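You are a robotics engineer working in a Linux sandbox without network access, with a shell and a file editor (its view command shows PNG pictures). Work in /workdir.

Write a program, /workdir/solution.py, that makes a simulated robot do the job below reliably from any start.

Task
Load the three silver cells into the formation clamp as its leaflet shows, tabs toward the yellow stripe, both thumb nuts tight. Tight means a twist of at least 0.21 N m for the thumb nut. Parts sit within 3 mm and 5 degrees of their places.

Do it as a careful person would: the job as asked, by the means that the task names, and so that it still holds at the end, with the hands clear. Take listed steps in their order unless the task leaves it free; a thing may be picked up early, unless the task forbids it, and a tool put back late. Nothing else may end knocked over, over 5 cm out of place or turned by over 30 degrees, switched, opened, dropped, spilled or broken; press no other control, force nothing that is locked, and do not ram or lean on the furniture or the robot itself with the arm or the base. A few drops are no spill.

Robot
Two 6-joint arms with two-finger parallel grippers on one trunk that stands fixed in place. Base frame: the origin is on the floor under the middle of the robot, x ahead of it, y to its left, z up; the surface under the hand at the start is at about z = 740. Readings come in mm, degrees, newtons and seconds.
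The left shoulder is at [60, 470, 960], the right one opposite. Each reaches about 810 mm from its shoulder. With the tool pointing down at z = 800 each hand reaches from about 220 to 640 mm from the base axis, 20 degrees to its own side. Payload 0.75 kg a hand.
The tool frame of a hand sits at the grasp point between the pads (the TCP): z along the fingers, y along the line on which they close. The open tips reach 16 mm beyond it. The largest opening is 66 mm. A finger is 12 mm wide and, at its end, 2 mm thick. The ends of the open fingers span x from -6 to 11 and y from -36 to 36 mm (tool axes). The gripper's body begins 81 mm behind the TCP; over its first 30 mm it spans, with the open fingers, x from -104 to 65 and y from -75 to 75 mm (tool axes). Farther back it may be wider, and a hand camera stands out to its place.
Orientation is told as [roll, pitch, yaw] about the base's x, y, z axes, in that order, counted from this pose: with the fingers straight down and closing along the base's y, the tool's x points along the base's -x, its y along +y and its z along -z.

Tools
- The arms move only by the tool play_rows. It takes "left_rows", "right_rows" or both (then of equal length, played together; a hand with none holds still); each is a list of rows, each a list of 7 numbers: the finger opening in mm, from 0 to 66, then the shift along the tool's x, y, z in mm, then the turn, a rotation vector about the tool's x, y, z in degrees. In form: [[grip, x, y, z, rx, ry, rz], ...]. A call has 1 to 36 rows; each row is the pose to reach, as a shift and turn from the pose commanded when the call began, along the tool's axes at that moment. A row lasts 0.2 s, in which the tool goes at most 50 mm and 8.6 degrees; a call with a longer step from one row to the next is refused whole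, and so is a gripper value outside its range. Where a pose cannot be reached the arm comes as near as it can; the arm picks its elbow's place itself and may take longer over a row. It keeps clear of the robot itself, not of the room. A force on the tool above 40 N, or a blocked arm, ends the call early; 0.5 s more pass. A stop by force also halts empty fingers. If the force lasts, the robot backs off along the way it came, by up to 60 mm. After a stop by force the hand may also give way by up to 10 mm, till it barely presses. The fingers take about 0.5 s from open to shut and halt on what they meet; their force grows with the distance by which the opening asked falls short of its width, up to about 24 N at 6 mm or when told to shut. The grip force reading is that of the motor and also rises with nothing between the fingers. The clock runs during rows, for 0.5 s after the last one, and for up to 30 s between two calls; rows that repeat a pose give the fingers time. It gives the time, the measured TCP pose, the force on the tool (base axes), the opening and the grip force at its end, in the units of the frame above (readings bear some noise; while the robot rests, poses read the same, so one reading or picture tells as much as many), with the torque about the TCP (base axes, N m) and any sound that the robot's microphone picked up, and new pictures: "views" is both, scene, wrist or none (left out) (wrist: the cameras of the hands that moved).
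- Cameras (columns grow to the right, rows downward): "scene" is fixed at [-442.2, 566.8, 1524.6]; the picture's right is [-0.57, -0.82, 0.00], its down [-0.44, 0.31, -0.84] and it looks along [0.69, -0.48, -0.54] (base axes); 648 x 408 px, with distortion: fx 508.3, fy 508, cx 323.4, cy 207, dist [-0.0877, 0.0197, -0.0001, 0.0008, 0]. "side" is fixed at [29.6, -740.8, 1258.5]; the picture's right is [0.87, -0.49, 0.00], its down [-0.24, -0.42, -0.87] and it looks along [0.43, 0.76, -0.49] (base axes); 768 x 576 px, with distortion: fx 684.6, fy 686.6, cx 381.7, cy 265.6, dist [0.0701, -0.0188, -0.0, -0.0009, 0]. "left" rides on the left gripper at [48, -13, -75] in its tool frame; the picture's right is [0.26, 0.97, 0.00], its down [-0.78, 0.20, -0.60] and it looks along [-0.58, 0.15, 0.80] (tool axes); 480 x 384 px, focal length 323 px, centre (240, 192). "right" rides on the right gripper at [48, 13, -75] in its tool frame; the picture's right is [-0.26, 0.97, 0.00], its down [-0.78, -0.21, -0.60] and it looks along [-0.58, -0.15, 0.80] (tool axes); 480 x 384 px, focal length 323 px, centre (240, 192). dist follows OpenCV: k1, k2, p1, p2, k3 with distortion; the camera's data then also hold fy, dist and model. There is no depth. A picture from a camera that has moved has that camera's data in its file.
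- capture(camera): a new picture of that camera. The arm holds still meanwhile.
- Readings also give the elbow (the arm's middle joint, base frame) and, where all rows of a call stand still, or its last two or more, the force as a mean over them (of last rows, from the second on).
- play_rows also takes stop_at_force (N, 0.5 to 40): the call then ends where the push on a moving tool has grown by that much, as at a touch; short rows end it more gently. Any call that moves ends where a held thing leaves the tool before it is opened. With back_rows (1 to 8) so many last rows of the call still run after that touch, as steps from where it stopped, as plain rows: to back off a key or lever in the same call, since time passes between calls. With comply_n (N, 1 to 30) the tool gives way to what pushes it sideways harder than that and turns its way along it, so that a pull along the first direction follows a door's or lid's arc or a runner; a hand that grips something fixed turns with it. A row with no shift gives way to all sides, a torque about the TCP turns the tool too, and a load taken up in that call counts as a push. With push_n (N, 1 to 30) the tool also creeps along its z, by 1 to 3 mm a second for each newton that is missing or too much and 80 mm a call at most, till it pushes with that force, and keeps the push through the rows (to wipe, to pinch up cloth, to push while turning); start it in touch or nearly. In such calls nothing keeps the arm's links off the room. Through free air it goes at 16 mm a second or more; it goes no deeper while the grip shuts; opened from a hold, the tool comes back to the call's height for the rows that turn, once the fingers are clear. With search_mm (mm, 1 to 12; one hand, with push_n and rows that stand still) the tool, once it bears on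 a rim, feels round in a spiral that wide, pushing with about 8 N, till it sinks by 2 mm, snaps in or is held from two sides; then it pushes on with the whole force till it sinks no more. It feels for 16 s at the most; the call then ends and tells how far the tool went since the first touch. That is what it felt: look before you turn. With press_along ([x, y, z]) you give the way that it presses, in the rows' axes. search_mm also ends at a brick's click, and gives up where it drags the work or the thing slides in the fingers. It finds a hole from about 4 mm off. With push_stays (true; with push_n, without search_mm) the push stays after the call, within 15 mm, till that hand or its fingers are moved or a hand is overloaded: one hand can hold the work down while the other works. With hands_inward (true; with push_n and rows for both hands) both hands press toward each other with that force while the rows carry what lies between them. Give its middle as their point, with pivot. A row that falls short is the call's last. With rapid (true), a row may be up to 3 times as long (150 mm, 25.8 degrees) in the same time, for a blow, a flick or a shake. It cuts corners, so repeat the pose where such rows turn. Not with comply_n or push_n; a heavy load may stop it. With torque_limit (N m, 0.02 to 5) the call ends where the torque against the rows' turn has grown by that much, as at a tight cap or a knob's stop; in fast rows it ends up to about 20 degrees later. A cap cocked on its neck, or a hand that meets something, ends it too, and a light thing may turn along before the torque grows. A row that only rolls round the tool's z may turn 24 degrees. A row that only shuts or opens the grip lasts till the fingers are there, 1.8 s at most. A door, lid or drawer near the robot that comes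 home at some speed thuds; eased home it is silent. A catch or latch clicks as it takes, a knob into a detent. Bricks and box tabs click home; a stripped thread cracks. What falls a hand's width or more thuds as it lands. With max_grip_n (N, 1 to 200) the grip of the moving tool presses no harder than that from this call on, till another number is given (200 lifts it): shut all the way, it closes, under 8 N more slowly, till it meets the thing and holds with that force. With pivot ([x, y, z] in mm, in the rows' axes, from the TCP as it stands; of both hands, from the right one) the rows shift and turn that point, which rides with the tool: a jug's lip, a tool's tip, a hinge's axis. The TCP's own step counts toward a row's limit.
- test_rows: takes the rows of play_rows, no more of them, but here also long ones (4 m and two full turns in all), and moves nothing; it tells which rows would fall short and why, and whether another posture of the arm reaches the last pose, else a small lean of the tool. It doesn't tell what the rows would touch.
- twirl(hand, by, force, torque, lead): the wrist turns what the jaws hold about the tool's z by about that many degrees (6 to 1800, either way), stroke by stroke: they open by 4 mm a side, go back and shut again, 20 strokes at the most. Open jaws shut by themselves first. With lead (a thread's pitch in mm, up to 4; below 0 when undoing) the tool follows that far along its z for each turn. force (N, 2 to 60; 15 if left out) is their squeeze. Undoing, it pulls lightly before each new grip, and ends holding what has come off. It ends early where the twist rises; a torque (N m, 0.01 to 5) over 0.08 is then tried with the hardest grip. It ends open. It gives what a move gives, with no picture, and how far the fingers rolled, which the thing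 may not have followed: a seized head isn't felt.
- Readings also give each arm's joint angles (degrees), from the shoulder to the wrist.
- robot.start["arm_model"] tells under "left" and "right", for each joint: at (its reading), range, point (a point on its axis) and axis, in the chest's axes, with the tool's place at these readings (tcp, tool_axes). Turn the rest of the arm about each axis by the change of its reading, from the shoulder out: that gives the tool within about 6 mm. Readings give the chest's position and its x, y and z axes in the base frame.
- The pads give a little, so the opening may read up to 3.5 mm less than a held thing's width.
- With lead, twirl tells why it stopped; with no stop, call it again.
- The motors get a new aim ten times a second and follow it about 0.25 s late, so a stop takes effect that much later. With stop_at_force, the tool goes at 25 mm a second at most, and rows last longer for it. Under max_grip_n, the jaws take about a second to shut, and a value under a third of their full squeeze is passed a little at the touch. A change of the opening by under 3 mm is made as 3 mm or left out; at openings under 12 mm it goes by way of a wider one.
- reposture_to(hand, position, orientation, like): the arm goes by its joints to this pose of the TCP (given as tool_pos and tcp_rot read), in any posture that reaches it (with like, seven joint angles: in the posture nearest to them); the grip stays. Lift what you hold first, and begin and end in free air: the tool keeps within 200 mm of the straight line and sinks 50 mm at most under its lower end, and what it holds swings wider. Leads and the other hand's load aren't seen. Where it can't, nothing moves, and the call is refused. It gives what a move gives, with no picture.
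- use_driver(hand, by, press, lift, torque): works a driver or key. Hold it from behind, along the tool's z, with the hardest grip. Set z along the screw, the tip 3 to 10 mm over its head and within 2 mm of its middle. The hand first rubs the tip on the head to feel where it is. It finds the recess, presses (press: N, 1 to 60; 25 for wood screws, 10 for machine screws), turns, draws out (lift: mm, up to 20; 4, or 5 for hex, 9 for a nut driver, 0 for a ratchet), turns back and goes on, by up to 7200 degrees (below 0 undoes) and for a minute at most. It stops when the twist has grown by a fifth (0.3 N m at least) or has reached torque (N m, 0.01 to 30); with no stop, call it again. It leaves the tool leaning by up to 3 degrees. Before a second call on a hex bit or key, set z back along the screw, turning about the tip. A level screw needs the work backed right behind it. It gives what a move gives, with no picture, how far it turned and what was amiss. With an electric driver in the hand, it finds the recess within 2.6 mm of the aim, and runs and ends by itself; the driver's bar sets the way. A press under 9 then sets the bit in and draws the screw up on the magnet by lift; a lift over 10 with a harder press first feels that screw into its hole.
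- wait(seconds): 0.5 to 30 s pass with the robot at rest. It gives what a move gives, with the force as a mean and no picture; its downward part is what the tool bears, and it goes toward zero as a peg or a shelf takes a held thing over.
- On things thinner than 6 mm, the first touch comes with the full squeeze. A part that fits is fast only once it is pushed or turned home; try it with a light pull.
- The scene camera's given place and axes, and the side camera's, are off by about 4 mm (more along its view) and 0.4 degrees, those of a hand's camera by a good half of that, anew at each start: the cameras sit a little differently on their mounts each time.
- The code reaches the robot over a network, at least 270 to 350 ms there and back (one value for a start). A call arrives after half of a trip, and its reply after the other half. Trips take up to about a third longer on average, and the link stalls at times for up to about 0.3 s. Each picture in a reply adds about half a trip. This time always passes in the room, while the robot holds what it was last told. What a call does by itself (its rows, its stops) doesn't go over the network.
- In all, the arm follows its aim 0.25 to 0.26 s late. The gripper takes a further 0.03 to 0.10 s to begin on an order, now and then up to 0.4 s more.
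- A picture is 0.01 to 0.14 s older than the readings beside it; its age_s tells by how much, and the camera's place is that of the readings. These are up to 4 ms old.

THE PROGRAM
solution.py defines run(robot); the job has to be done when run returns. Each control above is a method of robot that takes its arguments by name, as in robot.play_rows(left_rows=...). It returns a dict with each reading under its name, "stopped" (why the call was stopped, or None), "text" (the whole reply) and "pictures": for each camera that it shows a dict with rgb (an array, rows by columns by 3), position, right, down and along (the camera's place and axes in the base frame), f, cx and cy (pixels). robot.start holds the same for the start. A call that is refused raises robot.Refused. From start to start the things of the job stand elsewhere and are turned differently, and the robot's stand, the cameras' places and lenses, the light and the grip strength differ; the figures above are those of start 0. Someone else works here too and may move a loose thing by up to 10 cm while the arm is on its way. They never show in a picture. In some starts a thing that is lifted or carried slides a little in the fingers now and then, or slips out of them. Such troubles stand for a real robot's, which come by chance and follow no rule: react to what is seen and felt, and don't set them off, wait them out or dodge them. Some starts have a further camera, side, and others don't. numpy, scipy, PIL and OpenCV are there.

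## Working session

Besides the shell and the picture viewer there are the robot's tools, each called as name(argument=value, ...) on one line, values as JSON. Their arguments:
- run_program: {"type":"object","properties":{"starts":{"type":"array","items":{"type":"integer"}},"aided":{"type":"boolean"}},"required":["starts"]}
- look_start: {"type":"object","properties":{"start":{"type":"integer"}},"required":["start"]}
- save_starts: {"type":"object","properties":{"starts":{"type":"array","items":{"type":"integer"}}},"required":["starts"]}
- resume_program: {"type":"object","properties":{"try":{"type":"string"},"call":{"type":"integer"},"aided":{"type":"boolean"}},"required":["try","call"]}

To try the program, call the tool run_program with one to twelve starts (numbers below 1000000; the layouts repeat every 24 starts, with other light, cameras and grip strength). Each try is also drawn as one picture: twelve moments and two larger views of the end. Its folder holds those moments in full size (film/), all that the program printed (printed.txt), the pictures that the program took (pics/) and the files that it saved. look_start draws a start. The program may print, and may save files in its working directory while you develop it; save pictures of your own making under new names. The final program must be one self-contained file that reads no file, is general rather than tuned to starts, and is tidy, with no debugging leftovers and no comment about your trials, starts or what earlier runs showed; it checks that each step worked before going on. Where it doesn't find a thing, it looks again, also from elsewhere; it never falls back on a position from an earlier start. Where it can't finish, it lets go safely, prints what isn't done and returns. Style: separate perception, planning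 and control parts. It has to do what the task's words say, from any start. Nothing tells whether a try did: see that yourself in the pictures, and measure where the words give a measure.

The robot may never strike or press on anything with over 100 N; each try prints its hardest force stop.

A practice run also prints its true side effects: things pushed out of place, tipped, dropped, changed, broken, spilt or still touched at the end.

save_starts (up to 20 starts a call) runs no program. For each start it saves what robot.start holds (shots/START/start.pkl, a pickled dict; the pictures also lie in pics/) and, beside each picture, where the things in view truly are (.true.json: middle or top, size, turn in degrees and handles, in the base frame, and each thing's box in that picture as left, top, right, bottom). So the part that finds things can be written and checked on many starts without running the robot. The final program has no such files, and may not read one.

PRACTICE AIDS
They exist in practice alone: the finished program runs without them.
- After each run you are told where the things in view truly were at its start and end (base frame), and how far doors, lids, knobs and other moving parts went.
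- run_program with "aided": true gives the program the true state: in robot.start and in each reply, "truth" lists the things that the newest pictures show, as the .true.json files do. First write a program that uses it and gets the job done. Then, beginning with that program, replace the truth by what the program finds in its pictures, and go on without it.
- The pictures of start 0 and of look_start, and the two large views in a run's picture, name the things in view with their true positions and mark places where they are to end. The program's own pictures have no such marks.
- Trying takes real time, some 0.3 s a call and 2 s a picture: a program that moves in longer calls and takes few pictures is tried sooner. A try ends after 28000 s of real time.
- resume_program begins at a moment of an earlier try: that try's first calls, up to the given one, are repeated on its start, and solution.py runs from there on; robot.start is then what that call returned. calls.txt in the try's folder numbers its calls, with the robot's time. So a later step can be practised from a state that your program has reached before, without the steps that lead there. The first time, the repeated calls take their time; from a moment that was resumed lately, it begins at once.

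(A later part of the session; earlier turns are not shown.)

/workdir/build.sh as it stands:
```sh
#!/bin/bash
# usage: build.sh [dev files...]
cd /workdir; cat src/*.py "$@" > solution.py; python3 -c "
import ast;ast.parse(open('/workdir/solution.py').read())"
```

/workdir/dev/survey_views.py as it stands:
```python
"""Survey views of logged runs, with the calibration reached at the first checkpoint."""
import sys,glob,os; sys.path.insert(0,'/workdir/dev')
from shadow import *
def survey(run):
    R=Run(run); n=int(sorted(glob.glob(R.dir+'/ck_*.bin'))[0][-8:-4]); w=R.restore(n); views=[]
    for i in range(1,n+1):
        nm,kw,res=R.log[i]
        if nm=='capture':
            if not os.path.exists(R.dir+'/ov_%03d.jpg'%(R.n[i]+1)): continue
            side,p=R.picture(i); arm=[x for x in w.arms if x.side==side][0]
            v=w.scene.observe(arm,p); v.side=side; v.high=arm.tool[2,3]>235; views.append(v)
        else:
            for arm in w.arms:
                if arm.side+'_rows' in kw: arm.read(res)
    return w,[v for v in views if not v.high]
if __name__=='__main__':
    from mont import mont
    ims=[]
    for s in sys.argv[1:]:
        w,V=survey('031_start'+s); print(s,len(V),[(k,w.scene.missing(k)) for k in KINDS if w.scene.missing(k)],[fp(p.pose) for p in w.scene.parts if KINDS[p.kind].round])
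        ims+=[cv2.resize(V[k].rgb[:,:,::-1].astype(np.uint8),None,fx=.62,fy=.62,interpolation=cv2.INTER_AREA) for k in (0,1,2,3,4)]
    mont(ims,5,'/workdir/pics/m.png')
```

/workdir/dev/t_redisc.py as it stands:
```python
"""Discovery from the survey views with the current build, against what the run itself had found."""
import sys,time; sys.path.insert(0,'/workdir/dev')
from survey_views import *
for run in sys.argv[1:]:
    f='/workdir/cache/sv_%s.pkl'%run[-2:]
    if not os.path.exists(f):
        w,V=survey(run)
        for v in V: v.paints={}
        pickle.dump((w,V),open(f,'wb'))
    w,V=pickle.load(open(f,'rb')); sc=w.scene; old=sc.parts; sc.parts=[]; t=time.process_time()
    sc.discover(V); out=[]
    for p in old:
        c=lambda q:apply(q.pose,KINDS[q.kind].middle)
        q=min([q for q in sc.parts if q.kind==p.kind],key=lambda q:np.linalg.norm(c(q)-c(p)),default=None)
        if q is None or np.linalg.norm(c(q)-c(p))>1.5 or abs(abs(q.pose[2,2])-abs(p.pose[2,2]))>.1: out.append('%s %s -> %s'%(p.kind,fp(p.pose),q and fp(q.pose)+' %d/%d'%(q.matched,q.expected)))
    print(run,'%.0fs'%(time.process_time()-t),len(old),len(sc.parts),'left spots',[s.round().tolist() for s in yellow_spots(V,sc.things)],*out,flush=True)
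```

```bash
cd /workdir && cat src/h_arm.py src/i_worker.py
```

```text
# ======================================================================
# Control: moving one arm
# ======================================================================


class Setback(Exception):
    """A step did not work, but may on another attempt."""


class Halt(Setback):
    """A move ended before its last row."""


class Arm:
    """Moves one hand to true poses, allowing for the sag and friction of its joints."""

    # Degrees by which a joint's command lies beyond its reading at rest, and the width of the
    # band about that within which its friction holds it still. Both are learnt anew on the way.
    SAG = np.array([0, -1.1, -0.6, 0, 0, 0])
    PLAY = np.array([0.55, 1.4, 0.6, 0.16, 0.26, 0.6])
    EASING = np.array([0.88, 0.94, 0.98, 1.0])

    def __init__(self, robot, side):
        self.robot, self.side = robot, side
        self.sign = 1 if side == "left" else -1
        self.kinematics = Kinematics(robot.start, side)
        self.reply = robot.start
        self.reading = tool_reading(robot.start, side)
        self.nominal_mount = inverse(self.reading) @ camera_reading(robot.start["pictures"][side])
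        self.calibration = Calibration(self.kinematics, self.nominal_mount)
        self.reset_command()
        self.grip, self.squeeze = FULL_OPENING, None
        self.held, self.hold, self.slipped = None, None, False

    @property
    def tool(self):
        return self.calibration.true_tool(self.reading)

    @property
    def opening(self):
        return self.reply[self.side + "_gripper_width"]

    @property
    def twist(self):
        """The torque with which the last joint turns the hand clockwise, its own friction included."""
        return -float(np.dot(self.reply[self.side + "_wrist_torque"], self.reading[:3, 2]))

    @property
    def joints(self):
        return self.kinematics.joints(self.reading)

    @property
    def lead(self):
        return self.command - self.joints

    def reset_command(self):
        """Takes the command to be that of the arm at rest, as it is after a stop."""
        self.command = self.joints + self.SAG
        self.lower, self.upper = self.SAG - self.PLAY / 2, self.SAG + self.PLAY / 2

    def read(self, reply):
        self.reply, self.reading = reply, tool_reading(reply, self.side)
        self.calibration.travel(self.reading)
        if self.held is not None:
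            self.held.pose = self.tool @ self.hold
        return reply

    def picture(self):
        return self.robot.capture(camera=self.side)["pictures"][self.side]

    def play(self, commands, **options):
        """Commands a series of joint angles, one a row, in one call; tells what stopped it."""
        commands = np.clip(commands, *(self.kinematics.limits + (0.2, -0.2)).T)
        origin = inverse(self.kinematics.tool(self.command))
        steps = [origin @ self.kinematics.tool(command) for command in commands]
        rows = [[float(self.grip), *step[:3, 3].tolist(),
                 *np.degrees(rotation_vector(step[:3, :3])).tolist()] for step in steps]
        try:
            reply = self.read(self.robot.play_rows(**{self.side + "_rows": rows}, **options))
        except self.robot.Refused as refusal:
            raise Setback(f"a move was refused: {refusal}") from refusal
        stopped = reply["stopped"] or ("out of reach" in reply["text"] and "out of reach")
        self.command = commands[-1]
        if stopped:
            self.reset_command()
        if stopped and "left the tool" in stopped:
            self.slipped = True
            raise Setback(f"something slipped out of the {self.side} hand")
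        return stopped

    def learn(self, moved):
        """Takes the leads, after the joints turned by so much in free air, for their bands' edges."""
        lead, least, most = self.lead, 0.5 * self.PLAY, 1.8 * self.PLAY
        rising, falling = (moved > 0.12) | (lead > self.upper), (moved < -0.12) | (lead < self.lower)
        self.upper = self.upper + 0.7 * rising * (lead - self.upper)
        self.lower = self.lower + 0.7 * falling * (lead - self.lower)
        width = np.clip(self.upper - self.lower, least, most)
        self.lower = np.where(rising, self.upper - width, self.lower)
        self.upper = self.lower + width

    def commands_for(self, path):
        """The commands that take the joints along a path, against their friction."""
        lead, commands = self.lead, []
        for before, here in zip([self.joints, *path], path):
            lead = np.clip(lead + 5 * (here - before), self.lower, self.upper)
            commands.append(here + lead)
        return np.array(commands)

    def follow(self, route, speed=30.0, free=True, **options):
        """Goes through a list of joint angles at up to that many mm a row, easing in and out."""
        route = [self.joints] + list(route)
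        route = np.array([route[0]] + [joints for a, b in zip(route, route[1:])
                                       for joints in np.linspace(a, b, 2 + int(np.abs(b - a).max() / 10))[1:]])
        tools = [self.kinematics.tool(joints) for joints in route]
        legs = [gap(a, b) for a, b in zip(tools, tools[1:])]
        marks = np.r_[0, np.cumsum([max(mm, 5 * degrees, 1e-4) / speed for mm, degrees in legs])]
        pace = np.r_[0.5, np.ones(int(np.ceil(marks[-1]))), 0.4, 0.05, 0.02]
        stations = np.cumsum(pace) * marks[-1] / pace.sum()
        commands = self.commands_for(np.array([np.interp(stations, marks, column) for column in route.T]).T)
        for first in range(0, len(commands), 34):
            stopped = self.play(commands[first:first + 34], **options)
            if stopped:
                raise Halt(f"the {self.side} arm was stopped: {stopped}")
        if free and gap(tools[0], tools[-1])[0] > 90:
            drift = 0.7 * (route[-1] - self.joints)
            self.lower, self.upper = self.lower + drift, self.upper + drift
        elif free:
            self.learn(self.joints - route[0])

    def slopes(self, frame):
        """Nudge, in the kit's axes, of a frame that rides with the tool, for a degree of each joint."""
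        into = np.kron(np.eye(2), self.calibration.base()[:3, :3])
        return into @ self.kinematics.jacobian(self.joints, frame[:3, 3])

    def turns_for(self, frame, step, shoulders=(0, 1)):
        """The joint turns that nudge a frame by a small step, and the play to take up before.

        The waist and shoulder stick, so the wrist stands in for them at the price of a slight
        tilt where they would have to reverse.
        """
        lead = self.lead
        scale = np.r_[0.4, 0.4, 0.6, np.radians([1.0, 1.0, 0.25])]
        slopes, wanted = self.slopes(frame) / scale[:, None], step / scale
        effort = np.diag([6.0, 1.0, 0.5, 0.1, 0.1, 0.1])
        options = []
        for waist, shoulder in product((0, 1), shoulders):
            used = slopes * (waist, shoulder, 1, 1, 1, 1)
            turns = np.linalg.solve(used.T @ used + effort, used.T @ wanted)
            play = np.where(turns > 0, np.maximum(self.upper - lead, 0),
                            np.minimum(self.lower - lead, 0)) * (np.abs(turns) > 0.04)
            cost = np.sum((wanted - used @ turns) ** 2) + turns @ effort @ turns + 3 * np.abs(play[:2]).sum()
            options.append((cost, turns, play * (0.8, 0.85, 0.6, 0, 0, 0.5)))
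        return min(options, key=lambda option: option[0])[1:]

    def trim(self, frame, step, pressing=False):
        """Nudges a frame that rides with the tool by a small step."""
        before, turns = self.joints, sum(self.turns_for(frame, step))
        shares = np.r_[np.linspace(0, self.EASING[0], 2 + int(np.abs(turns).max() / 1.2))[1:-1], self.EASING]
        if not self.play(self.command + turns * shares[:, None]) and not pressing:
            self.learn(self.joints - before)

    def feel(self, frame, target, sway, rows=24):
        """Lowers a frame slowly toward a target while the wrist circles it by up to sway mm."""
        turns, play = self.turns_for(frame, self.correction(frame, target), shoulders=(1,))
        wrist = np.vstack([np.zeros((3, 2)), np.linalg.pinv(self.slopes(frame)[[0, 1, 5], 3:])[:, :2]])
        commands = []
        for n in range(1, rows + 1):
            circling = sway * np.sin(np.pi * n / rows) * np.array([np.cos(1.1 * n), np.sin(1.1 * n)])
            commands.append(self.command + play * min(1, n / 3) + turns * min(1, 1.6 * n / rows)
                            + wrist @ circling)
        self.play(commands)

    def seek(self, radius):
        """Presses down lightly and feels round for a hole."""
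        down = self.kinematics.tool(self.command)[:3, :3].T @ -UP
        self.play([self.command] * 3, push_n=4, search_mm=radius, press_along=down.tolist())
        self.reset_command()

    def correction(self, frame, target):
        """The step that takes a frame to its target, less the share that is mere scatter."""
        step = difference(target, self.tool @ frame)
        step[:3] -= 0.4 * shortened(step[:3], 1.2)
        return step

    def glide(self, goal, speed=15.0, free=True):
        """Takes the tool straight to a pose close by."""
        start = self.tool
        step = difference(goal, start)
        joints = self.calibration.joints_for(np.array([nudged(start, step * n / 6) for n in range(7)]))
        if self.kinematics.slack(joints[-1]) < 1:
            raise Setback(f"the {self.side} arm does not reach so far")
        self.follow(self.joints + joints[1:] - joints[0], speed, free)

    def circling(self, centre, degrees, drop):
        """Joint angles that turn the hand about the vertical through a point."""
        shares = np.linspace(0, 1, 25)
        spins = pose(centre - drop * shares[:, None] * UP, turn(UP, degrees * shares)) @ pose(-centre)
        joints = self.calibration.joints_for(spins @ self.tool)
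        if np.abs(np.diff(joints, axis=0)).max() > 90:
            raise Setback(f"the {self.side} wrist does not turn so far")
        return self.joints + joints[1:] - joints[0]

    def screw(self, centre, degrees, speed, **options):
        """Turns what the hand grips clockwise; tells how far, and if a torque limit ended the turn."""
        before = self.tool
        try:
            self.follow(self.circling(centre, -degrees, PITCH * degrees / 360), speed, False, **options)
            resisted = False
        except Halt as halt:
            if "torque" not in str(halt):
                raise
            resisted = True
        return -yaw_of(turn(UP, degrees / 2) @ self.tool[:3, :3] @ before[:3, :3].T) + degrees / 2, resisted

    def wring(self, centre, enough):
        """Turns what the hand grips on in small steps, though the pads slip; tells the greatest twist read."""
        twists = []
        for commands in self.commands_for(self.circling(centre, -48, 0)).reshape(-1, 2, 6):
            self.play(commands)
            twists.append(self.twist)
            if twists[-1] > enough:
                break
        return max(twists)

    def idle_twist(self):
        """The twist that is read when the empty hand turns in free air."""
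        rolls = self.kinematics.joints(self.kinematics.tool(self.command) @ pose(axes=turn(UP, np.arange(0, 19, 3))))
        twists = []
        for first in (1, 3, 5):
            self.play(rolls[[first, first + 1, first + 1]])
            twists.append(self.twist)
        self.play(rolls[[4, 2, 0]])
        return np.mean(twists)

    def rise(self, height, direction=UP, free=True):
        self.glide(within_reach(self, pose(height * direction) @ self.tool), free=free)

    def miss(self, frame, target, span):
        """How far sideways a frame that rides with the tool is off its target, out to a span."""
        step = difference(target, self.tool @ frame)
        swing_out = np.cross(step[3:], span * target[:3, 1])
        return max(np.linalg.norm((step[:3] + side * swing_out)[:2]) for side in (-1, 1))

    def align(self, frame, target, span, tolerance, tries=7, pressing=False):
        """Trims until a frame that rides with the tool is near its target; tells if it is."""
        for n in range(tries + 1):
            step = self.correction(frame, target)
            if self.miss(frame, target, span) < tolerance * (1 + n / 10) and abs(step[2]) < 2:
                return True
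            if n < tries:
                self.trim(frame, step, pressing)
        return False

    def sink(self, frame, target, near=1.0, push=5.0):
        """Lowers a frame till it is near a target or held up; tells how many mm above it it stays."""
        owed = 0.0
        for _ in range(6):
            height = (self.tool @ frame)[2, 3]
            if height - target[2, 3] < near or owed > 0.8 * push:
                break
            step = self.correction(frame, target)
            step[2] = max(step[2] - 0.7, owed - push)
            self.trim(frame, step, pressing=True)
            owed = max(0.0, owed - step[2] - height + (self.tool @ frame)[2, 3])
        return (self.tool @ frame)[2, 3] - target[2, 3]

    def relax(self):
        """Takes back what the command lies beyond the joints' friction."""
        lead = self.lead
        eased = np.clip(lead, self.lower - 0.15, self.upper + 0.15)
        if np.abs(eased - lead).max() > 0.1:
            self.play([self.joints + eased] * 2)

    def set_grip(self, opening, squeeze=200, rows=3):
        self.grip = float(np.clip(opening, 0, FULL_OPENING))
        options = {} if squeeze == self.squeeze else {"max_grip_n": squeeze}
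        self.squeeze = squeeze
        return self.play([self.command] * rows, **options)


# ======================================================================
# Control: looking about
# ======================================================================

# Poses as (x, y, z, yaw, lean): the first two lists in the robot's frame for the left arm and mirrored
# for the right one, the others in the kit's frame.
PARKED = (300, 380, 1020, 0, 0)
OVERVIEWS = [(320, 110, 1075, -25, 14), (290, 70, 1090, -8, 0), (330, 30, 1020, -40, 10), (330, 200, 1050, 20, 10)]
SURVEY = {
    "right": [(-110, -330, 190, 80, 0), (-190, -130, 190, 0, 0), (-20, -130, 200, -90, 0), (-50, -360, 190, 10, 0),
              (-85, -390, 200, 0, 20), (-210, -300, 220, 0, 0)],
    "left": [(-90, 330, 190, -80, 0), (-200, 40, 200, 0, 0), (-20, 120, 200, 90, 0), (-190, 260, 220, 0, 0)],
}


class Lookout:
    """Both arms and what is known of the scene."""

    def __init__(self, robot):
        self.robot, self.scene = robot, Scene()
        self.arms = [Arm(robot, "right"), Arm(robot, "left")]
        self.clamp_doubted = False

    def go_uncalibrated(self, arm, x, y, z, yaw, lean):
        arm.follow([arm.kinematics.joints(hand_pose((x, arm.sign * y, z), arm.sign * yaw, lean))])

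    def park(self, arm):
        x, y, z, yaw, _ = PARKED
        goal = arm.calibration.base() @ hand_pose((x, arm.sign * y, z), yaw)
        if gap(arm.tool, goal)[0] > 40:
            arm.follow(path(arm, goal, self.scene.relief(arm.held)))

    def travel(self, arm, goal):
        """Takes a hand to a pose, with the other one out of its way."""
        for other in self.arms:
            if other is not arm:
                self.park(other)
        arm.follow(path(arm, goal, self.scene.relief(arm.held)))

    def look(self, arm):
        """Takes a picture; parts that are not where they were are looked for in it."""
        view = self.scene.observe(arm, arm.picture())
        self.clamp_doubted |= self.scene.clamp_lost
        gone = [part for part in self.scene.parts if part is not arm.held and not part.placed
                and part.expected > 40 and part.agreement < 0.2 and not self.scene.screened(part, view)]
        if gone:
            self.scene.forget(gone)
            self.scene.discover([view])
        return view

    def inspect(self, point, views=1, distance=170, first=0):
        """Looks at a point from that many sides."""
        for arm, tool in viewpoints(self.arms, point, self.scene.relief(), distance)[first:first + views]:
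            self.travel(arm, tool)
            yield self.look(arm)

    def find_clamp(self):
        """Looks at the clamp from afar, in case that it has shifted."""
        self.scene.find_clamp(list(self.inspect(apply(self.scene.base.pose, (-40, 0, 20)), views=3, distance=280)))
        self.clamp_doubted = False

    def find_kit(self, arm):
        """Finds the kit board, and the camera's place on the hand, with one arm."""
        for overview in OVERVIEWS:
            self.go_uncalibrated(arm, *overview)
            picture = arm.picture()
            colour = board_colour(picture)
            if colour is None:
                continue
            shots = [(picture, arm.opening), (self.robot.start["pictures"][arm.side], arm.opening)]
            arm.calibration.mount = mount_from_fingers(shots, arm.nominal_mount, colour)
            if self.scene.find_kit(arm, picture, colour):
                return
        raise Setback("the clamp and its kit board were not found")

    def sweep_kit(self, arm, shift=(0, 0, 0), twist=0):
        """An arm's views of its half of the kit."""
        views = []
        for x, y, z, yaw, lean in SURVEY[arm.side]:
            self.travel(arm, pose(shift) @ hand_pose((x, y, z), yaw + twist, lean))
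            views.append(self.look(arm))
        return views

    def examine(self, views):
        """Finds missing parts in the views, with a closer look at yellow spots that stay unexplained."""
        self.scene.discover(views)
        self.scene.map_ground(views, trunk_heights(self.arms[0]))
        for spot in yellow_spots(views, self.scene.things)[:3]:
            if self.scene.missing("spring") or self.scene.missing("nut"):
                self.scene.discover(views + list(self.inspect(spot, views=2, distance=150)))

    def survey(self):
        """Calibrates both arms against the kit board and finds the parts."""
        views = []
        for arm in self.arms:
            self.go_uncalibrated(arm, *PARKED)
        for arm in self.arms:
            self.find_kit(arm)
            views += self.sweep_kit(arm)
            self.park(arm)
        self.examine(views)

    def search(self, kind):
        """Looks for missing parts where they were last seen, then for one of a kind all over."""
        places, self.scene.last_seen = self.scene.last_seen, []
        for place in reversed(places):
            if self.scene.incomplete:
                self.examine(list(self.inspect(place, views=3, distance=260)))
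        for shift, twist in (((0, 0, 0), 0), ((-25, 30, 30), 30), ((15, -30, 30), -30)):
            if not self.scene.loose(kind):
                self.examine([view for arm in self.arms for view in self.sweep_kit(arm, shift, twist)])
```

```bash
cd /workdir && cat src/j_skills.py
```

```text
# ======================================================================
# Control: handling the parts
# ======================================================================

UNSURE = information((3, 3, 0.6), (0.8, 0.8, 3))
UNSURE_TIPPED = information((3, 3, 2), (7, 7, 7))
ON_POSTS = information((1, 1, 3), (2.5, 2.5, 0.7))
ON_STACK = information((1, 1, 0.4), (0.4, 0.4, 0.7))
IN_POCKET = information((2, 2, 1), (2, 2, 2))
ON_THREAD = information((1, 1, 1), (0.3, 0.3, 1))
TIPS = pose(PINCH)


def bore_height(part):
    """The height of the lower mouth of a part's higher bore."""
    return part.pose[2, 3] + KINDS[part.kind].span * abs(part.pose[2, 1])


def on_posts(part, place):
    """Whether a part has its bores round the posts, the same way round as at its place."""
    offset = np.linalg.norm((part.pose - place)[:2, 3])
    depth = 2 if part.kind == "nut" and offset < 2 else 3.5
    return part.kind != "cell" and offset < 4.5 and bore_height(part) < POST_TOP - depth


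def corrected_aim(aim, part, place):
    """The sideways allowance for the next go, after a part came down beside its place."""
    return shortened(aim + 0.5 * (place - part.pose)[:3, 3] * (1, 1, 0), 2.5)


class Handler(Lookout):
    """Picks parts up and puts them down."""

    def sight(self, arm, part):
        """Looks afresh at a part that is about to be picked."""
        part.firmness = UNSURE if abs(tilt_of(part.pose) - 90) > 87 else UNSURE_TIPPED
        view = self.look(arm)
        if part.kind == "bar":
            part.firmness = UNSURE
            fit_part(view, part, self.scene.things, (10, 5, 2.5))
        if KINDS[part.kind].round and part.agreement < 0.75:
            self.scene.reconsider(part, view)
        if part in self.scene.parts and (part.agreement < 0.45 or part.matched < 12):
            self.scene.forget([part])
            self.scene.discover([view])
        if part not in self.scene.parts:
            raise Setback(f"the {part.kind} is not where it was")

    def close_on(self, arm, kind, width):
        arm.relax()
        arm.set_grip(0, KINDS[kind].squeeze, rows=4)
        if not -5 < arm.opening - width < 3:
            raise Setback(f"the fingers closed to {arm.opening:.0f} mm on the {kind}")

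    def take(self, move):
        """Closes the fingers on a part; tells the way in which to lift it."""
        arm, part, spec, grip = move.grasp.arm, move.part, KINDS[move.part.kind], move.grasp.grip
        part.pose = move.source
        upward = way_out(part.pose @ move.approach, move.slanted)

        def hand(height):
            return pose(height * upward) @ part.pose @ move.approach

        arm.grip, hover = move.opening, spec.height - grip.point[2] + spec.depth + 7
        self.travel(arm, hand(45))
        self.sight(arm, part)
        seen, (shift, degrees) = part.pose, gap(part.pose, move.source)
        if degrees > 20 or ((shift > 4 or degrees > 2) and not possible(
                arm, hand(3), move.opening, self.scene.relief(undercut=move.slanted))):
            raise Setback(f"the {part.kind} needs another grasp")
        arm.glide(hand(hover))
        self.sight(arm, part)
        if gap(part.pose, seen)[1] > 12:
            raise Setback(f"the {part.kind} does not lie as it seemed to")
        arm.align(TIPS, hand(hover) @ TIPS, 30, 1.5)
        if arm.miss(TIPS, hand(hover) @ TIPS, 0) > 5:
            raise Setback(f"the hand did not get over the {part.kind}")
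        arm.glide(hand(4), 6)
        if arm.sink(TIPS, hand(0) @ TIPS, push=7) > 3.3 and ground_gap(arm.tool, arm.opening) > 2.3:
            raise Setback(f"the fingers did not get down beside the {part.kind}")
        self.close_on(arm, part.kind, grip.width)
        arm.held, arm.hold, arm.slipped = part, pinched(inverse(arm.tool) @ part.pose, move.grasp), False
        return upward

    def watch(self, arm):
        """Looks with a part in the hand, and checks that it is still there."""
        if arm.opening < min(grip.width for grip in KINDS[arm.held.kind].grips) - 8:
            arm.slipped = True
            raise Setback(f"the {arm.held.kind} slipped out of the fingers")
        self.look(arm)

    def bring(self, arm, frame):
        """Carries the part in the hand to a pose over the clamp, and checks that the clamp is there."""
        self.travel(arm, frame @ inverse(arm.hold))
        self.watch(arm)
        if self.scene.clamp_lost:
            raise Setback("the clamp is not where it was")

    def release(self, move, height=30):
        """Lets go of a part that bears on something, and rises from it."""
        arm = move.grasp.arm
        arm.relax()
        arm.held = None
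        arm.set_grip(move.grasp.grip.width + 2 * FINGER_GAP, rows=3)
        arm.rise(height)

    def set_down(self, move, tool):
        """Brings the part in the hand down on the kit board, with the hand in about that pose."""
        arm = move.grasp.arm

        def hand(height):
            lowest = apply(tool @ arm.hold, SKINS[move.part.kind])[:, 2].min()
            return raised(tool, height - lowest)

        if move.slides:
            arm.glide(hand(6), 8, free=False)
        else:
            self.travel(arm, hand(20))
        self.watch(arm)
        arm.glide(hand(4), 8)
        arm.sink(TIPS, raised(tool, -2) @ TIPS)

    def put(self, move, spot):
        """Sets the part in the hand aside."""
        arm, part = move.grasp.arm, move.part
        self.set_down(move, spot @ move.grasp.tool)
        level = swing(part.pose[:3, 2], spot[:3, 2]) @ part.pose[:3, :3]
        resting = pose((*part.pose[:2, 3], spot[2, 3]), level)
        self.release(move, 45)
        part.pose = resting
        self.sight(arm, part)

    def topple(self, move):
        """Stands the part in the hand on its edge, and lets it tip onto its foot."""
        self.set_down(move, move.destination @ inverse(move.grasp.arm.hold))
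        self.release(move, 60)
        self.scene.forget([move.part])

    def enter(self, arm, over):
        """Gets the part in the hand onto the tips of the posts."""
        part, aim = arm.held, np.zeros(3)
        self.bring(arm, over(POST_TOP + 20))
        for _ in range(6):
            arm.glide(over(POST_TOP + 7) @ inverse(arm.hold))
            self.watch(arm)
            arm.align(arm.hold, pose(aim) @ over(POST_TOP + 5), KINDS[part.kind].span, 1.2)
            arm.feel(arm.hold, pose(aim) @ over(THREAD_START - (1 if part.kind == "nut" else 2)), 2.2)
            self.watch(arm)
            aim = corrected_aim(aim, part, over(0))
            if KINDS[part.kind].round and part.pose[2, 3] > THREAD_START + 0.5:
                arm.seek(3.5)
                self.watch(arm)
            elif not on_posts(part, over(0)) and bore_height(part) < POST_TOP - 1:
                arm.feel(arm.hold, over(THREAD_START - 4), 1.2, 16)
                self.watch(arm)
            if on_posts(part, over(0)):
                return
            arm.rise(POST_TOP + 16 - part.pose[2, 3], free=False)
            self.watch(arm)
            if KINDS[part.kind].round and part.pose[2, 3] < POST_TOP - 0.5:
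                return arm.relax()
        raise Setback(f"the {part.kind} did not go onto the posts")

    def lower(self, arm, over, level):
        """Works the part in the hand down the posts in stages, easing it up where it catches."""
        part, catches = arm.held, 0
        enough = level + KINDS[part.kind].slack
        while bore_height(part) > enough and catches < 6:
            height = part.pose[2, 3]
            if height > STUB_FOOT:
                arm.align(arm.hold, over(height), KINDS[part.kind].span, 0.8, tries=2, pressing=True)
            goal = max(level - 3, STUB_FOOT - 8 if height > STUB_FOOT - 2 else height - 22)
            arm.feel(arm.hold, over(goal), 0.8 + 0.2 * catches, 20)
            self.watch(arm)
            if bore_height(part) > max(goal + 5.5, enough):
                catches += 1
                arm.glide(over(bore_height(part) + 5) @ inverse(arm.hold), 8, free=False)
                self.watch(arm)

    def thread(self, move, over, level):
        """Lowers the part in the hand down the posts, and checks where it rests."""
        arm, part = move.grasp.arm, move.part
        self.lower(arm, over, level)
        if not on_posts(part, over(level)):
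            raise Setback(f"the {part.kind} came off the posts")
        highest = level + KINDS[part.kind].slack + 0.5
        let_go, down = part.pose, KINDS[part.kind].round or bore_height(part) < highest
        self.release(move)
        for guess in [over(level)] if down else [over(level), let_go]:
            part.pose, part.firmness = guess, ON_STACK if down else ON_POSTS
            view = self.scene.observe(arm, arm.picture())
            if part.agreement > 0.5:
                break
        if part.kind == "spring" and (self.scene.perched(part, view) or part.agreement < 0.3):
            raise Setback("the spring is not down on the plate")
        if not down and (part.agreement < 0.5 or bore_height(part) > highest):
            raise Setback(f"the {part.kind} is not down on the stack")

    def seat(self, move, place):
        """Lowers the cell in the hand into its carrier's pocket, and checks where it rests."""
        arm, part, aim = move.grasp.arm, move.part, np.zeros(3)
        self.bring(arm, raised(place(), 35))
        for _ in range(4):
            arm.glide(pose(aim + 10 * UP) @ place() @ inverse(arm.hold))
            for _ in range(2):
                self.watch(arm)
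                arm.align(arm.hold, pose(aim + 7 * UP) @ place(), KINDS[part.kind].span, 1.2)
            arm.feel(arm.hold, pose(aim - 3 * UP) @ place(), 2.0)
            self.watch(arm)
            if np.abs(difference(part.pose, place())[:3]).max() < 2:
                break
            aim = corrected_aim(aim, part, place())
            arm.rise(12, free=False)
        else:
            raise Setback("the cell did not go into its pocket")
        self.release(move)
        part.firmness = IN_POCKET
        self.look(arm)
        step = difference(part.pose, place())
        if part.agreement < 0.4 or np.abs(step[:2]).max() > 2.2 or np.degrees(np.abs(step[3:]).max()) > 2.5:
            raise Setback("the cell does not lie in its pocket")

    def withdraw(self, arm, opening):
        """Opens the fingers and rises, aslant if they are under an overhang."""
        arm.relax()
        arm.held = None
        arm.set_grip(opening)
        arm.rise(45, way_out(arm.tool, True) if self.scene.overhangs(apply(arm.tool, PINCH)) else UP)

    def recover(self, move):
        """Brings the hand, empty, clear of everything after a setback."""
        arm, part = move.grasp.arm, move.part
        if arm.held is not None and not arm.slipped and not on_posts(part, move.destination):
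            arm.relax()
            arm.rise(20)
            spot = Router(self.arms, self.scene, part, move.destination).spot_for(move.grasp)
            return self.put(replace(move, slides=False), move.source if spot is None else spot)
        if arm.held is not None and arm.slipped:
            self.scene.forget([part])
        self.withdraw(arm, move.opening)
        self.scene.discover([self.look(arm)])


# ======================================================================
# Control: the thumb nuts
# ======================================================================

TIGHT_TORQUE = 0.21
TORQUE_MARGIN = 0.04
AMPLE_TORQUE = 0.31
SEATING_TORQUE = 0.13
HIGHEST_SEAT = 94.0
USUAL_SEAT = 89.5
LOWEST_SEAT = 85.0
NUT_OPENING = 46.0
NUT_TIPS = 6.0


def counted_height(nut):
    """Where a nut's turns so far have brought it, had there been no stop."""
    return THREAD_START - PITCH * nut.wound / 360


class Fitter(Handler):
    """Starts, runs down and tightens thumb nuts, stroke by stroke."""

    def find_on_post(self, arm, nut):
        """Looks for a nut where it should be on its post."""
        posts = apply(self.scene.base.pose, [(0, y, 0) for y in POSTS_Y]) * (1, 1, 0)
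        post = posts[np.linalg.norm(posts - nut.pose[:3, 3], axis=1).argmin()]
        nut.pose, nut.firmness = pose(post + max(counted_height(nut), STUB_FOOT) * UP), ON_THREAD
        self.look(arm)
        if nut.agreement < 0.4:
            raise Setback("a nut is not on its post")

    def start_nut(self, move, over):
        """Turns the nut in the hand onto its thread."""
        arm, nut = move.grasp.arm, move.part
        self.enter(arm, over)
        nut.wound, _ = arm.screw(nut.pose[:3, 3], FIRST_STROKE, 15, torque_limit=0.25)
        self.release(move)
        self.find_on_post(arm, nut)

    def grip_nut(self, arm, nut, tool):
        self.find_on_post(arm, nut)
        arm.align(TIPS, pose(nut.pose[:3, 3] + NUT_TIPS * UP, tool[:3, :3]), 0, 1.3)
        self.close_on(arm, "nut", 30)

    def swing_back(self, arm, nut, degrees):
        arm.relax()
        arm.set_grip(NUT_OPENING)
        upright = lean_of(arm.tool) < 8
        arm.follow(arm.circling(nut.pose[:3, 3], degrees, 0), 80 if upright else 55, rapid=True)

    def stroke(self, arm, nut, tool, arc):
        """Turns a nut through an arc, by parts where it may seat; tells if it may have seated."""
        self.grip_nut(arm, nut, tool)
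        wary = counted_height(nut) - PITCH * arc / 360 < HIGHEST_SEAT
        parts, options = (int(np.ceil(arc / 80)), {"torque_limit": SEATING_TORQUE}) if wary else (1, {})
        wound = nut.wound
        for _ in range(parts):
            turned, resisted = arm.screw(nut.pose[:3, 3], arc / parts, 38, **options)
            nut.wound += turned
            resisted |= wary and arm.miss(TIPS, nut.pose, 0) > 4.5
            if resisted:
                break
        self.swing_back(arm, nut, nut.wound - wound)
        return resisted or counted_height(nut) < USUAL_SEAT

    def tighten(self, arm, nut, tool, idle):
        """Turns a seated nut on till it bears an ample twist, or the pads have slipped over a rib."""
        self.grip_nut(arm, nut, tool)
        before = arm.tool
        nut.twist = arm.wring(nut.pose[:3, 3], idle + AMPLE_TORQUE) - idle
        self.swing_back(arm, nut, -yaw_of(arm.tool[:3, :3] @ before[:3, :3].T))

    def run_down(self, arm, tool, arc, nut, until):
        """Winds a nut down to a height at most, and tightens it if it seats."""
        arm.grip = NUT_OPENING
        self.travel(arm, raised(tool, 25))
        idle, tightenings = arm.idle_twist(), 0
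        self.look(arm)
        arm.glide(tool)
        while counted_height(nut) > until and tightenings < 12:
            if nut.twist > SEATING_TORQUE or self.stroke(arm, nut, tool, arc):
                self.tighten(arm, nut, tool, idle)
                tightenings += 3 if nut.twist > SEATING_TORQUE else 1
                if nut.twist > TIGHT_TORQUE + TORQUE_MARGIN:
                    break

    def wind(self, nut, until=LOWEST_SEAT):
        """Runs a nut down with the arm that can do it best."""
        for _ in range(4):
            found = stroke_for(self.arms, nut.pose[:3, 3] + NUT_TIPS * UP)
            if found is None:
                break
            arm = found[0]
            try:
                self.run_down(*found, nut, until)
                return arm.rise(35)
            except Setback as setback:
                print(f"{setback}; trying again")
                self.withdraw(arm, NUT_OPENING)
                self.find_clamp()
        raise Setback("a nut could not be turned")


# ======================================================================
# Control: the job
# ======================================================================

# The leaflet's steps: the part, and its y and height on the clamp's base.
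STEPS = [("carrier", 0, 15), ("cell", 0, 23), ("carrier", 0, 27), ("cell", 0, 35), ("carrier", 0, 39),
         ("cell", 0, 47), ("plate", 0, 51.5), ("spring", 70, 59.5), ("spring", -70, 59.5), ("bar", 0, 85.2),
         ("nut", 70, THREAD_START), ("nut", -70, THREAD_START)]
BAR_TOP = 93.0


class Worker(Fitter):
    """Carries out the leaflet's steps."""

    def plan(self, kind, goal, failed):
        """The best first move for a part of a kind; one that lies on the clamp comes first."""
        for _ in range(3):
            if self.scene.missing(kind):
                self.search(kind)
            parts = self.scene.loose(kind)
            astray = [part for part in parts if gap(part.pose, goal)[0] < 90 and part.pose[2, 3] > BASE_TOP - 3]
            for slanted in (False, True):
                moves = [Router(self.arms, self.scene, part, goal, failed, slanted).first_move()
                         for part in astray or parts]
                if any(moves):
                    return min(filter(None, moves), key=lambda move: move.cost)
            self.scene.forget(parts)
        raise Setback(f"no {kind} was found within reach")

    def carry_out(self, move, place):
        arm, part = move.grasp.arm, move.part
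        turned, level = inverse(place()) @ move.destination, place()[2, 3]

        def over(height):
            return raised(place(), height - level) @ turned

        threaded = move.final and on_posts(part, place()) and gap(move.source, move.destination)[1] < 30
        upward = self.take(move)
        if not threaded:
            arm.rise(LIFT / 3 if move.slides else LIFT, upward, free=not move.slides)
        self.watch(arm)
        if not move.final:
            return self.topple(move) if move.topples else self.put(move, move.destination)
        if part.kind == "cell":
            self.seat(move, place)
        elif part.kind == "nut":
            self.start_nut(move, over)
        else:
            if not threaded:
                self.enter(arm, over)
            self.thread(move, over, level)
        part.placed = True

    def attempt(self, move, place):
        """Carries out a move, and leaves the hand empty however it goes; tells if it went well."""
        try:
            self.carry_out(move, place)
            return True
        except Setback as setback:
            print(f"{setback}; trying again")
        for _ in range(3):
            try:
                self.recover(move)
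                return False
            except Setback as setback:
                print(f"{setback}; backing off")
        raise Setback(f"the {move.grasp.arm.side} hand could not be got clear")

    def do_step(self, kind, y, z):
        carriers = [part for part in self.scene.parts if part.kind == "carrier" and part.placed]

        def place():
            under = max(carriers, key=lambda part: part.pose[2, 3]) if kind == "cell" else self.scene.base
            return flat_pose(*apply(under.pose, (0, y, 0))[:2], z, yaw_of(under.pose))

        failed = []
        for _ in range(12):
            if self.clamp_doubted:
                self.find_clamp()
            move = self.plan(kind, place(), failed)
            if not self.attempt(move, place):
                failed.append(move.grasp)
            if move.part.placed:
                return move.part
        raise Setback(f"the {kind} could not be put in place")

    def do_nuts(self):
        """The nuts go down by turns, so that the bar stays level, till neither turns any farther."""
        first = self.do_step(*STEPS[-2])
        self.wind(first, BAR_TOP)
        second = self.do_step(*STEPS[-1])
        self.wind(second)
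        self.wind(first)
        for nut in 2 * [second, first]:
            wound = nut.wound
            self.wind(nut)
            if nut.wound - wound < 90 and min(first.twist, second.twist) >= TIGHT_TORQUE:
                return
        raise Setback(f"the nuts bore {first.twist:.2f} and {second.twist:.2f} N m")

    def work(self):
        self.survey()
        for step in STEPS[:-2]:
            self.do_step(*step)
        self.do_nuts()

    def clear_hands(self):
        for arm in self.arms:
            try:
                if arm.held is not None:
                    self.withdraw(arm, arm.opening + 2 * FINGER_GAP)
                self.park(arm)
            except Setback as setback:
                print(setback)


def run(robot):
    worker = Worker(robot)
    try:
        worker.work()
        print("Done: the three cells are loaded and both thumb nuts are tight.")
    except Exception as trouble:
        placed = sum(part.placed for part in worker.scene.parts)
        left = [f"the {kind}" for kind, _, _ in STEPS[placed:]] + ["tightening the nuts"]
        print(f"Stopped: {trouble}. Not done: {', '.join(left)}.")
    worker.clear_hands()
```

```bash
cd /workdir && head -40 runs/036_start77/log.txt | cut -c1-200; cat dev/smoke.py
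```

```text
[4/1 t0] look r (-171 -86 309) corr -1.1 0.7 0.1 boa 167/177 bas 443/544 | bas(0.2 0.1 0.0 y-0.2 t0.0)
[6/2 t0] look r (-102 -332 177) corr 6.3 0.2 -1.1 boa 183/197 bas 412/523 | bas(-0.0 -0.3 0.0 y-0.1 t0.0)
[8/3 t0] look r (-195 -133 169) corr -0.7 -0.2 0.1 boa 125/136 bas 166/204 | bas(-0.4 0.1 -0.0 y-0.2 t0.0)
[10/4 t0] look r (-20 -127 181) corr 0.6 0.3 0.7 boa 79/80 | 
[12/5 t0] look r (-51 -360 179) corr 0.2 -0.2 0.2 boa 51/52 | 
[14/6 t0] look r (-95 -390 185) corr 0.1 -0.0 0.1 boa 52/57 | 
[16/7 t0] look r (-216 -300 208) corr -1.6 0.3 0.1 boa 112/113 | 
[19/8 t0] look l (-173 143 306) corr -0.7 -0.0 -0.6 boa 152/167 bas 373/471 | bas(-0.3 0.1 -0.0 y-0.1 t0.0)
[21/9 t0] look l (-92 333 176) corr -1.9 1.1 0.6 boa 172/179 bas 370/516 | bas(0.1 0.5 -0.1 y-0.0 t0.0)
[23/10 t0] look l (-204 41 182) corr -1.3 -0.7 1.9 boa 104/133 bas 285/354 | bas(-0.4 0.5 -0.1 y-0.0 t0.0)
[25/11 t0] look l (-20 116 182) corr 0.3 0.2 0.8 boa 80/81 bas 15/16 | 
[27/12 t0] look l (-193 259 209) corr -0.9 -0.4 -0.3 boa 109/109 | 
[28/12 t69] discover 25.7s carrier(-116.6 215.6 -0.2 y-0.0 t0.0) 742/844 carrier(-8.1 215.8 -0.1 y-0.1 t0.1) 777/901 carrier(100.4 215.7 -0.0 y-0.0 t0.1) 636/744 cell(-120.8 -175.1 6.3 y0.2 t0.1) 672/
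[30/13 t0] look r (130 -244 32) corr 1.5 1.4 -0.1 boa 29/31 cel 40/43 | 
[32/14 t0] look r (126 -218 38) corr 1.2 0.5 0.2 boa 29/30 cel 48/49 | 
[32/14 t0] discover 3.0s nut(154.4 -226.8 -3.2 y-60.0 t24.8) 231/463
[32/14 t0] CKPT 32 ('carrier', 0, 15)
[32/14 t0] plan === carrier left grip(-37, 30, 4.5) lean 20 skew 0 cost 6.1 final True (100.4 215.7 -0.0 y-0.0 t0.1) -> (-0.3 0.2 15.0 y-0.1 t0.0) (0 calls)
[36/15 t0] look l (63 248 36) corr 0.8 -0.5 -0.7 car 135/144 car 99/101 | 
[37/15 t128] glide [0.1, 1.0, -2.5] [0.3, 0.2, 0.1] (1 calls)
[38/16 t0] look l (65 247 13) corr 0.1 -0.1 -0.2 car 75/85 car 81/83 | 
[39/16 t130] align True [-0.2, 0.9, -2.0] [0.8, 0.8, 0.1] (1 calls)
[40/16 t132] glide [0.1, -1.1, 0.5] [0.1, 0.1, -0.0] (1 calls)
[41/16 t134] sink [-1.1, -0.1, 0.2] [0.2, 0.1, -0.1] z=2.4 F=[-0.3, 0.6, 5.4] (1 calls)
[43/16 t137] set_grip (0, 200) -> 53.4 f=24.0 (1 calls)
[44/16 t139] glide [-3.0, 2.2, -7.9] [0.6, 0.9, -0.1] (1 calls)
[45/17 t0]   held 66/66 change [1.3, 0.2, -0.2] [-0.1, 1.1, 0.1] open 53.4
[45/17 t0] look l (62 248 23) corr 0.2 0.0 0.3 car 78/87 car 66/66 | car(98.3 217.5 20.3 y-0.6 t0.6)
[47/18 t0]   held 57/62 change [0.1, -0.1, -0.2] [-0.2, 0.4, -0.1] open 53.4
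[47/18 t0] look l (-38 30 124) corr 0.0 0.1 -0.1 bas 29/29 car 37/37 car 57/62 cel 28/30 bar 113/126 | bas(-0.3 0.2 -0.2 y-0.1 t0.0) car(-1.3 0.2 121.3 y0.0 t0.4)
[48/18 t146] glide [0.9, -2.7, 3.2] [-0.7, -0.4, -0.0] (1 calls)
[49/19 t0]   held 60/62 change [0.0, -0.0, -0.0] [-0.0, 0.1, -0.0] open 53.4
[49/19 t0] look l (-36 28 117) corr -0.2 -0.0 -0.2 bas 28/29 car 34/34 car 60/62 cel 22/24 bar 113/126 | bas(-0.2 0.2 -0.2 y-0.1 t0.0) car(0.5 -2.7 114.6 y-0.1 t0.9)
[52/19 t151] align True [-0.0, 0.9, -2.2] [0.6, -0.2, 0.0] (3 calls)
[53/19 t157] feel [0.5, 0.0, -1.1] [0.8, -0.2, -0.1] z=95.9 F=[-0.9, -0.6, 0.6] (1 calls)
[54/20 t0]   held 61/63 change [0.0, 0.0, -0.1] [-0.1, 0.1, -0.0] open 53.4
[54/20 t0] look l (-36 30 99) corr 0.1 -0.1 0.1 bas 21/21 car 30/30 car 61/63 cel 16/18 bar 94/110 | car(0.3 0.1 96.1 y-0.2 t0.8)
[54/20 t0] align True [0.6, 0.0, -0.0] [0.7, -0.4, -0.1] (0 calls)
[55/20 t162] feel [-0.1, 1.2, -2.1] [0.9, -0.1, 0.2] z=79.9 F=[-0.3, 1.2, 0.6] (1 calls)
[56/21 t0]   held 61/63 change [-0.1, 0.0, 0.1] [-0.0, -0.3, 0.0] open 53.4
"""Runs the control code (devlog build) against an ideal kinematic robot with perception stubbed, to catch slips of the pen."""
import sys,os,time,shutil; sys.path.insert(0,'/workdir/dev')
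os.makedirs('/tmp/smoke%s'%sys.argv[1],exist_ok=True); os.chdir('/tmp/smoke%s'%sys.argv[1])
from t_plan2 import *
w,V=scene(sys.argv[1]); rng=np.random.default_rng(int(sys.argv[2]) if len(sys.argv)>2 else 0); P_FAIL=float(sys.argv[3]) if len(sys.argv)>3 else 0
class Replay:
    class Refused(Exception): pass
    def __init__(s):
        s.start=dict(w.arms[0].reply); s.start['pictures']={}; s.t=0; s.state=dict(s.start); s.n=0
        for a in w.arms:
            for k in ('_tool_pos','_tcp_rot'): s.state[a.side+k]=a.reply[a.side+k]
    def capture(s,camera): s.t+=.6; return {'pictures':{camera:{'rgb':None}}}
    def play_rows(s,**kw):
        side='left' if 'left_rows' in kw else 'right'; a=[x for x in w.arms if x.side==side][0]; rows=np.array(kw[side+'_rows']); assert 1<=len(rows)<=36
        d=np.diff(np.vstack([np.zeros(7),rows]),axis=0); k=3 if kw.get('rapid') else 1
        R=Rotation.from_rotvec(np.radians(np.vstack([np.zeros(3),rows[:,4:]]))); dr=np.degrees((R[:-1].inv()*R[1:]).magnitude())
        if np.linalg.norm(d[:,1:4],axis=1).max()>50*k or dr.max()>8.6*k: print('  long row',dr.max().round(1),np.linalg.norm(d[:,1:4],axis=1).max().round(),kw.keys())
        s.t+=.2*len(rows)+.85
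        T=a.kinematics.tool(a.command)@pose(rows[-1,1:4],rotation(np.radians(rows[-1,4:]))); q=a.kinematics.joints(T); lead=np.clip(q-a.joints,a.SAG-a.PLAY/2,a.SAG+a.PLAY/2)
        T=a.kinematics.tool(q-lead); st=s.state=dict(s.state); st[side+'_tool_pos']=T[:3,3].tolist(); st[side+'_tcp_rot']=Rotation.from_matrix(T[:3,:3]@FINGERS_DOWN.T).as_euler('xyz',degrees=True).tolist()
        g=rows[-1,0]; st[side+'_gripper_width']=g if g>0 else WIDTH[0]-.5; st['stopped']=None; st['text']=''; st['time_s']=s.t
        nuts=[p for p in w.scene.parts if p.kind=='nut' and np.linalg.norm(p.pose[:3,3]-apply(a.tool,PINCH))<25]
        seated=g==0 and nuts and counted_height(nuts[0])<90
        st[side+'_wrist_torque']=(-(0.45 if seated else 0.1)*T[:3,2]).tolist()
        if seated and kw.get('torque_limit'): st['stopped']='torque'; st[side+'_tool_pos']=a.reply[side+'_tool_pos']; st[side+'_tcp_rot']=a.reply[side+'_tcp_rot']
        elif rng.random()<P_FAIL: st['stopped']='the held thing left the tool' if a.held and rng.random()<.5 else 'force'
        return st
WIDTH=[0]; _c=Handler.close_on
def close_on(self,arm,kind,width): WIDTH[0]=width; _c(self,arm,kind,width)
Handler.close_on=close_on
def observe(self,arm,picture):
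    for t in self.things: t.expected=t.matched=100
    arm.read(arm.reply); return V[0]
Scene.observe=observe; LOST=[]; _f=Scene.forget
def forget(self,parts): _f(self,parts); LOST.extend(parts)
def discover(self,views):
    while LOST:
        p=LOST.pop(); sp=free_spots(p.kind,self.relief(),np.eye(4)); sp=sp[sp[:,0,3]<60]; p.pose=sp[rng.integers(len(sp))]; self.parts.append(p)
Scene.forget=forget; Scene.discover=discover; Scene.find_clamp=lambda s,v:None; Scene.follow_held=None
Lookout.survey=lambda s:None
R=Replay(); S.Worker=Worker
def _init(self,robot):
    self.__dict__=w.__dict__; self.robot=robot
    for a in self.arms: a.robot=robot; a.reset_command()
Worker.__init__=_init
t=time.time(); S.run(R); print('sim %.0f s, real %.0f s'%(R.t,time.time()-t))
```

```bash
cd /workdir && ./build.sh && A=$(ls runs | grep -E '^036_start(76|78|79|80|81|82|83)' | tr '\n' ' '); B=$(ls runs | grep -E '^037_start(63|64|67|68|69|70|71)' | tr '\n' ' '); (python3 dev/t_redisc.py $A > /tmp/r1.txt 2>&1 &) ; python3 dev/t_redisc.py $B > /tmp/r2.txt 2>&1; sleep 15; cat /tmp/r1.txt /tmp/r2.txt
sed -i 's/^Scene.forget=forget;/Scene.perched=lambda *a:False; Scene.forget=forget;/' dev/smoke.py
./build.sh dev/devlog.py; (timeout 500 python3 dev/smoke.py 36 > /tmp/s1.txt 2>&1 &); timeout 300 python3 dev/smoke.py 44 1 0.02 2>&1 | tail -20; tail /tmp/s1.txt
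```

```text
036_start76 23s 12 12 left spots []
036_start78 23s 12 12 left spots []
036_start79 23s 12 12 left spots []
036_start80 27s 12 12 left spots []
036_start81 23s 12 12 left spots []
036_start82 24s 12 12 left spots []
036_start83 22s 12 12 left spots []
037_start63 22s 12 12 left spots []
037_start64 23s 12 12 left spots []
037_start67 21s 12 12 left spots []
037_start68 28s 12 12 left spots []
037_start69 22s 12 12 left spots []
037_start70 30s 12 12 left spots [[205.0, -215.0, 5.0]]
037_start71 23s 12 12 left spots [[197.0, -211.0, 5.0]]
the left arm was stopped: force; trying again
something slipped out of the right hand; trying again
something slipped out of the right hand; trying again
the cell did not go into its pocket; trying again
the cell did not go into its pocket; trying again
something slipped out of the right hand; trying again
the cell did not go into its pocket; trying again
something slipped out of the right hand; trying again
the cell did not go into its pocket; trying again
the cell did not go into its pocket; trying again
something slipped out of the right hand; trying again
something slipped out of the right hand; trying again
the right arm was stopped: force; trying again
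Done: the three cells are loaded and both thumb nuts are tight.
cpu 34
sim 2386 s, real 31 s
the cell did not go into its pocket; trying again
Done: the three cells are loaded and both thumb nuts are tight.
cpu 26
sim 1602 s, real 22 s
```

```bash
cd /workdir && cp -r src bak/s11 && ./build.sh dev/devlog.py
```

```text
(no output)
```

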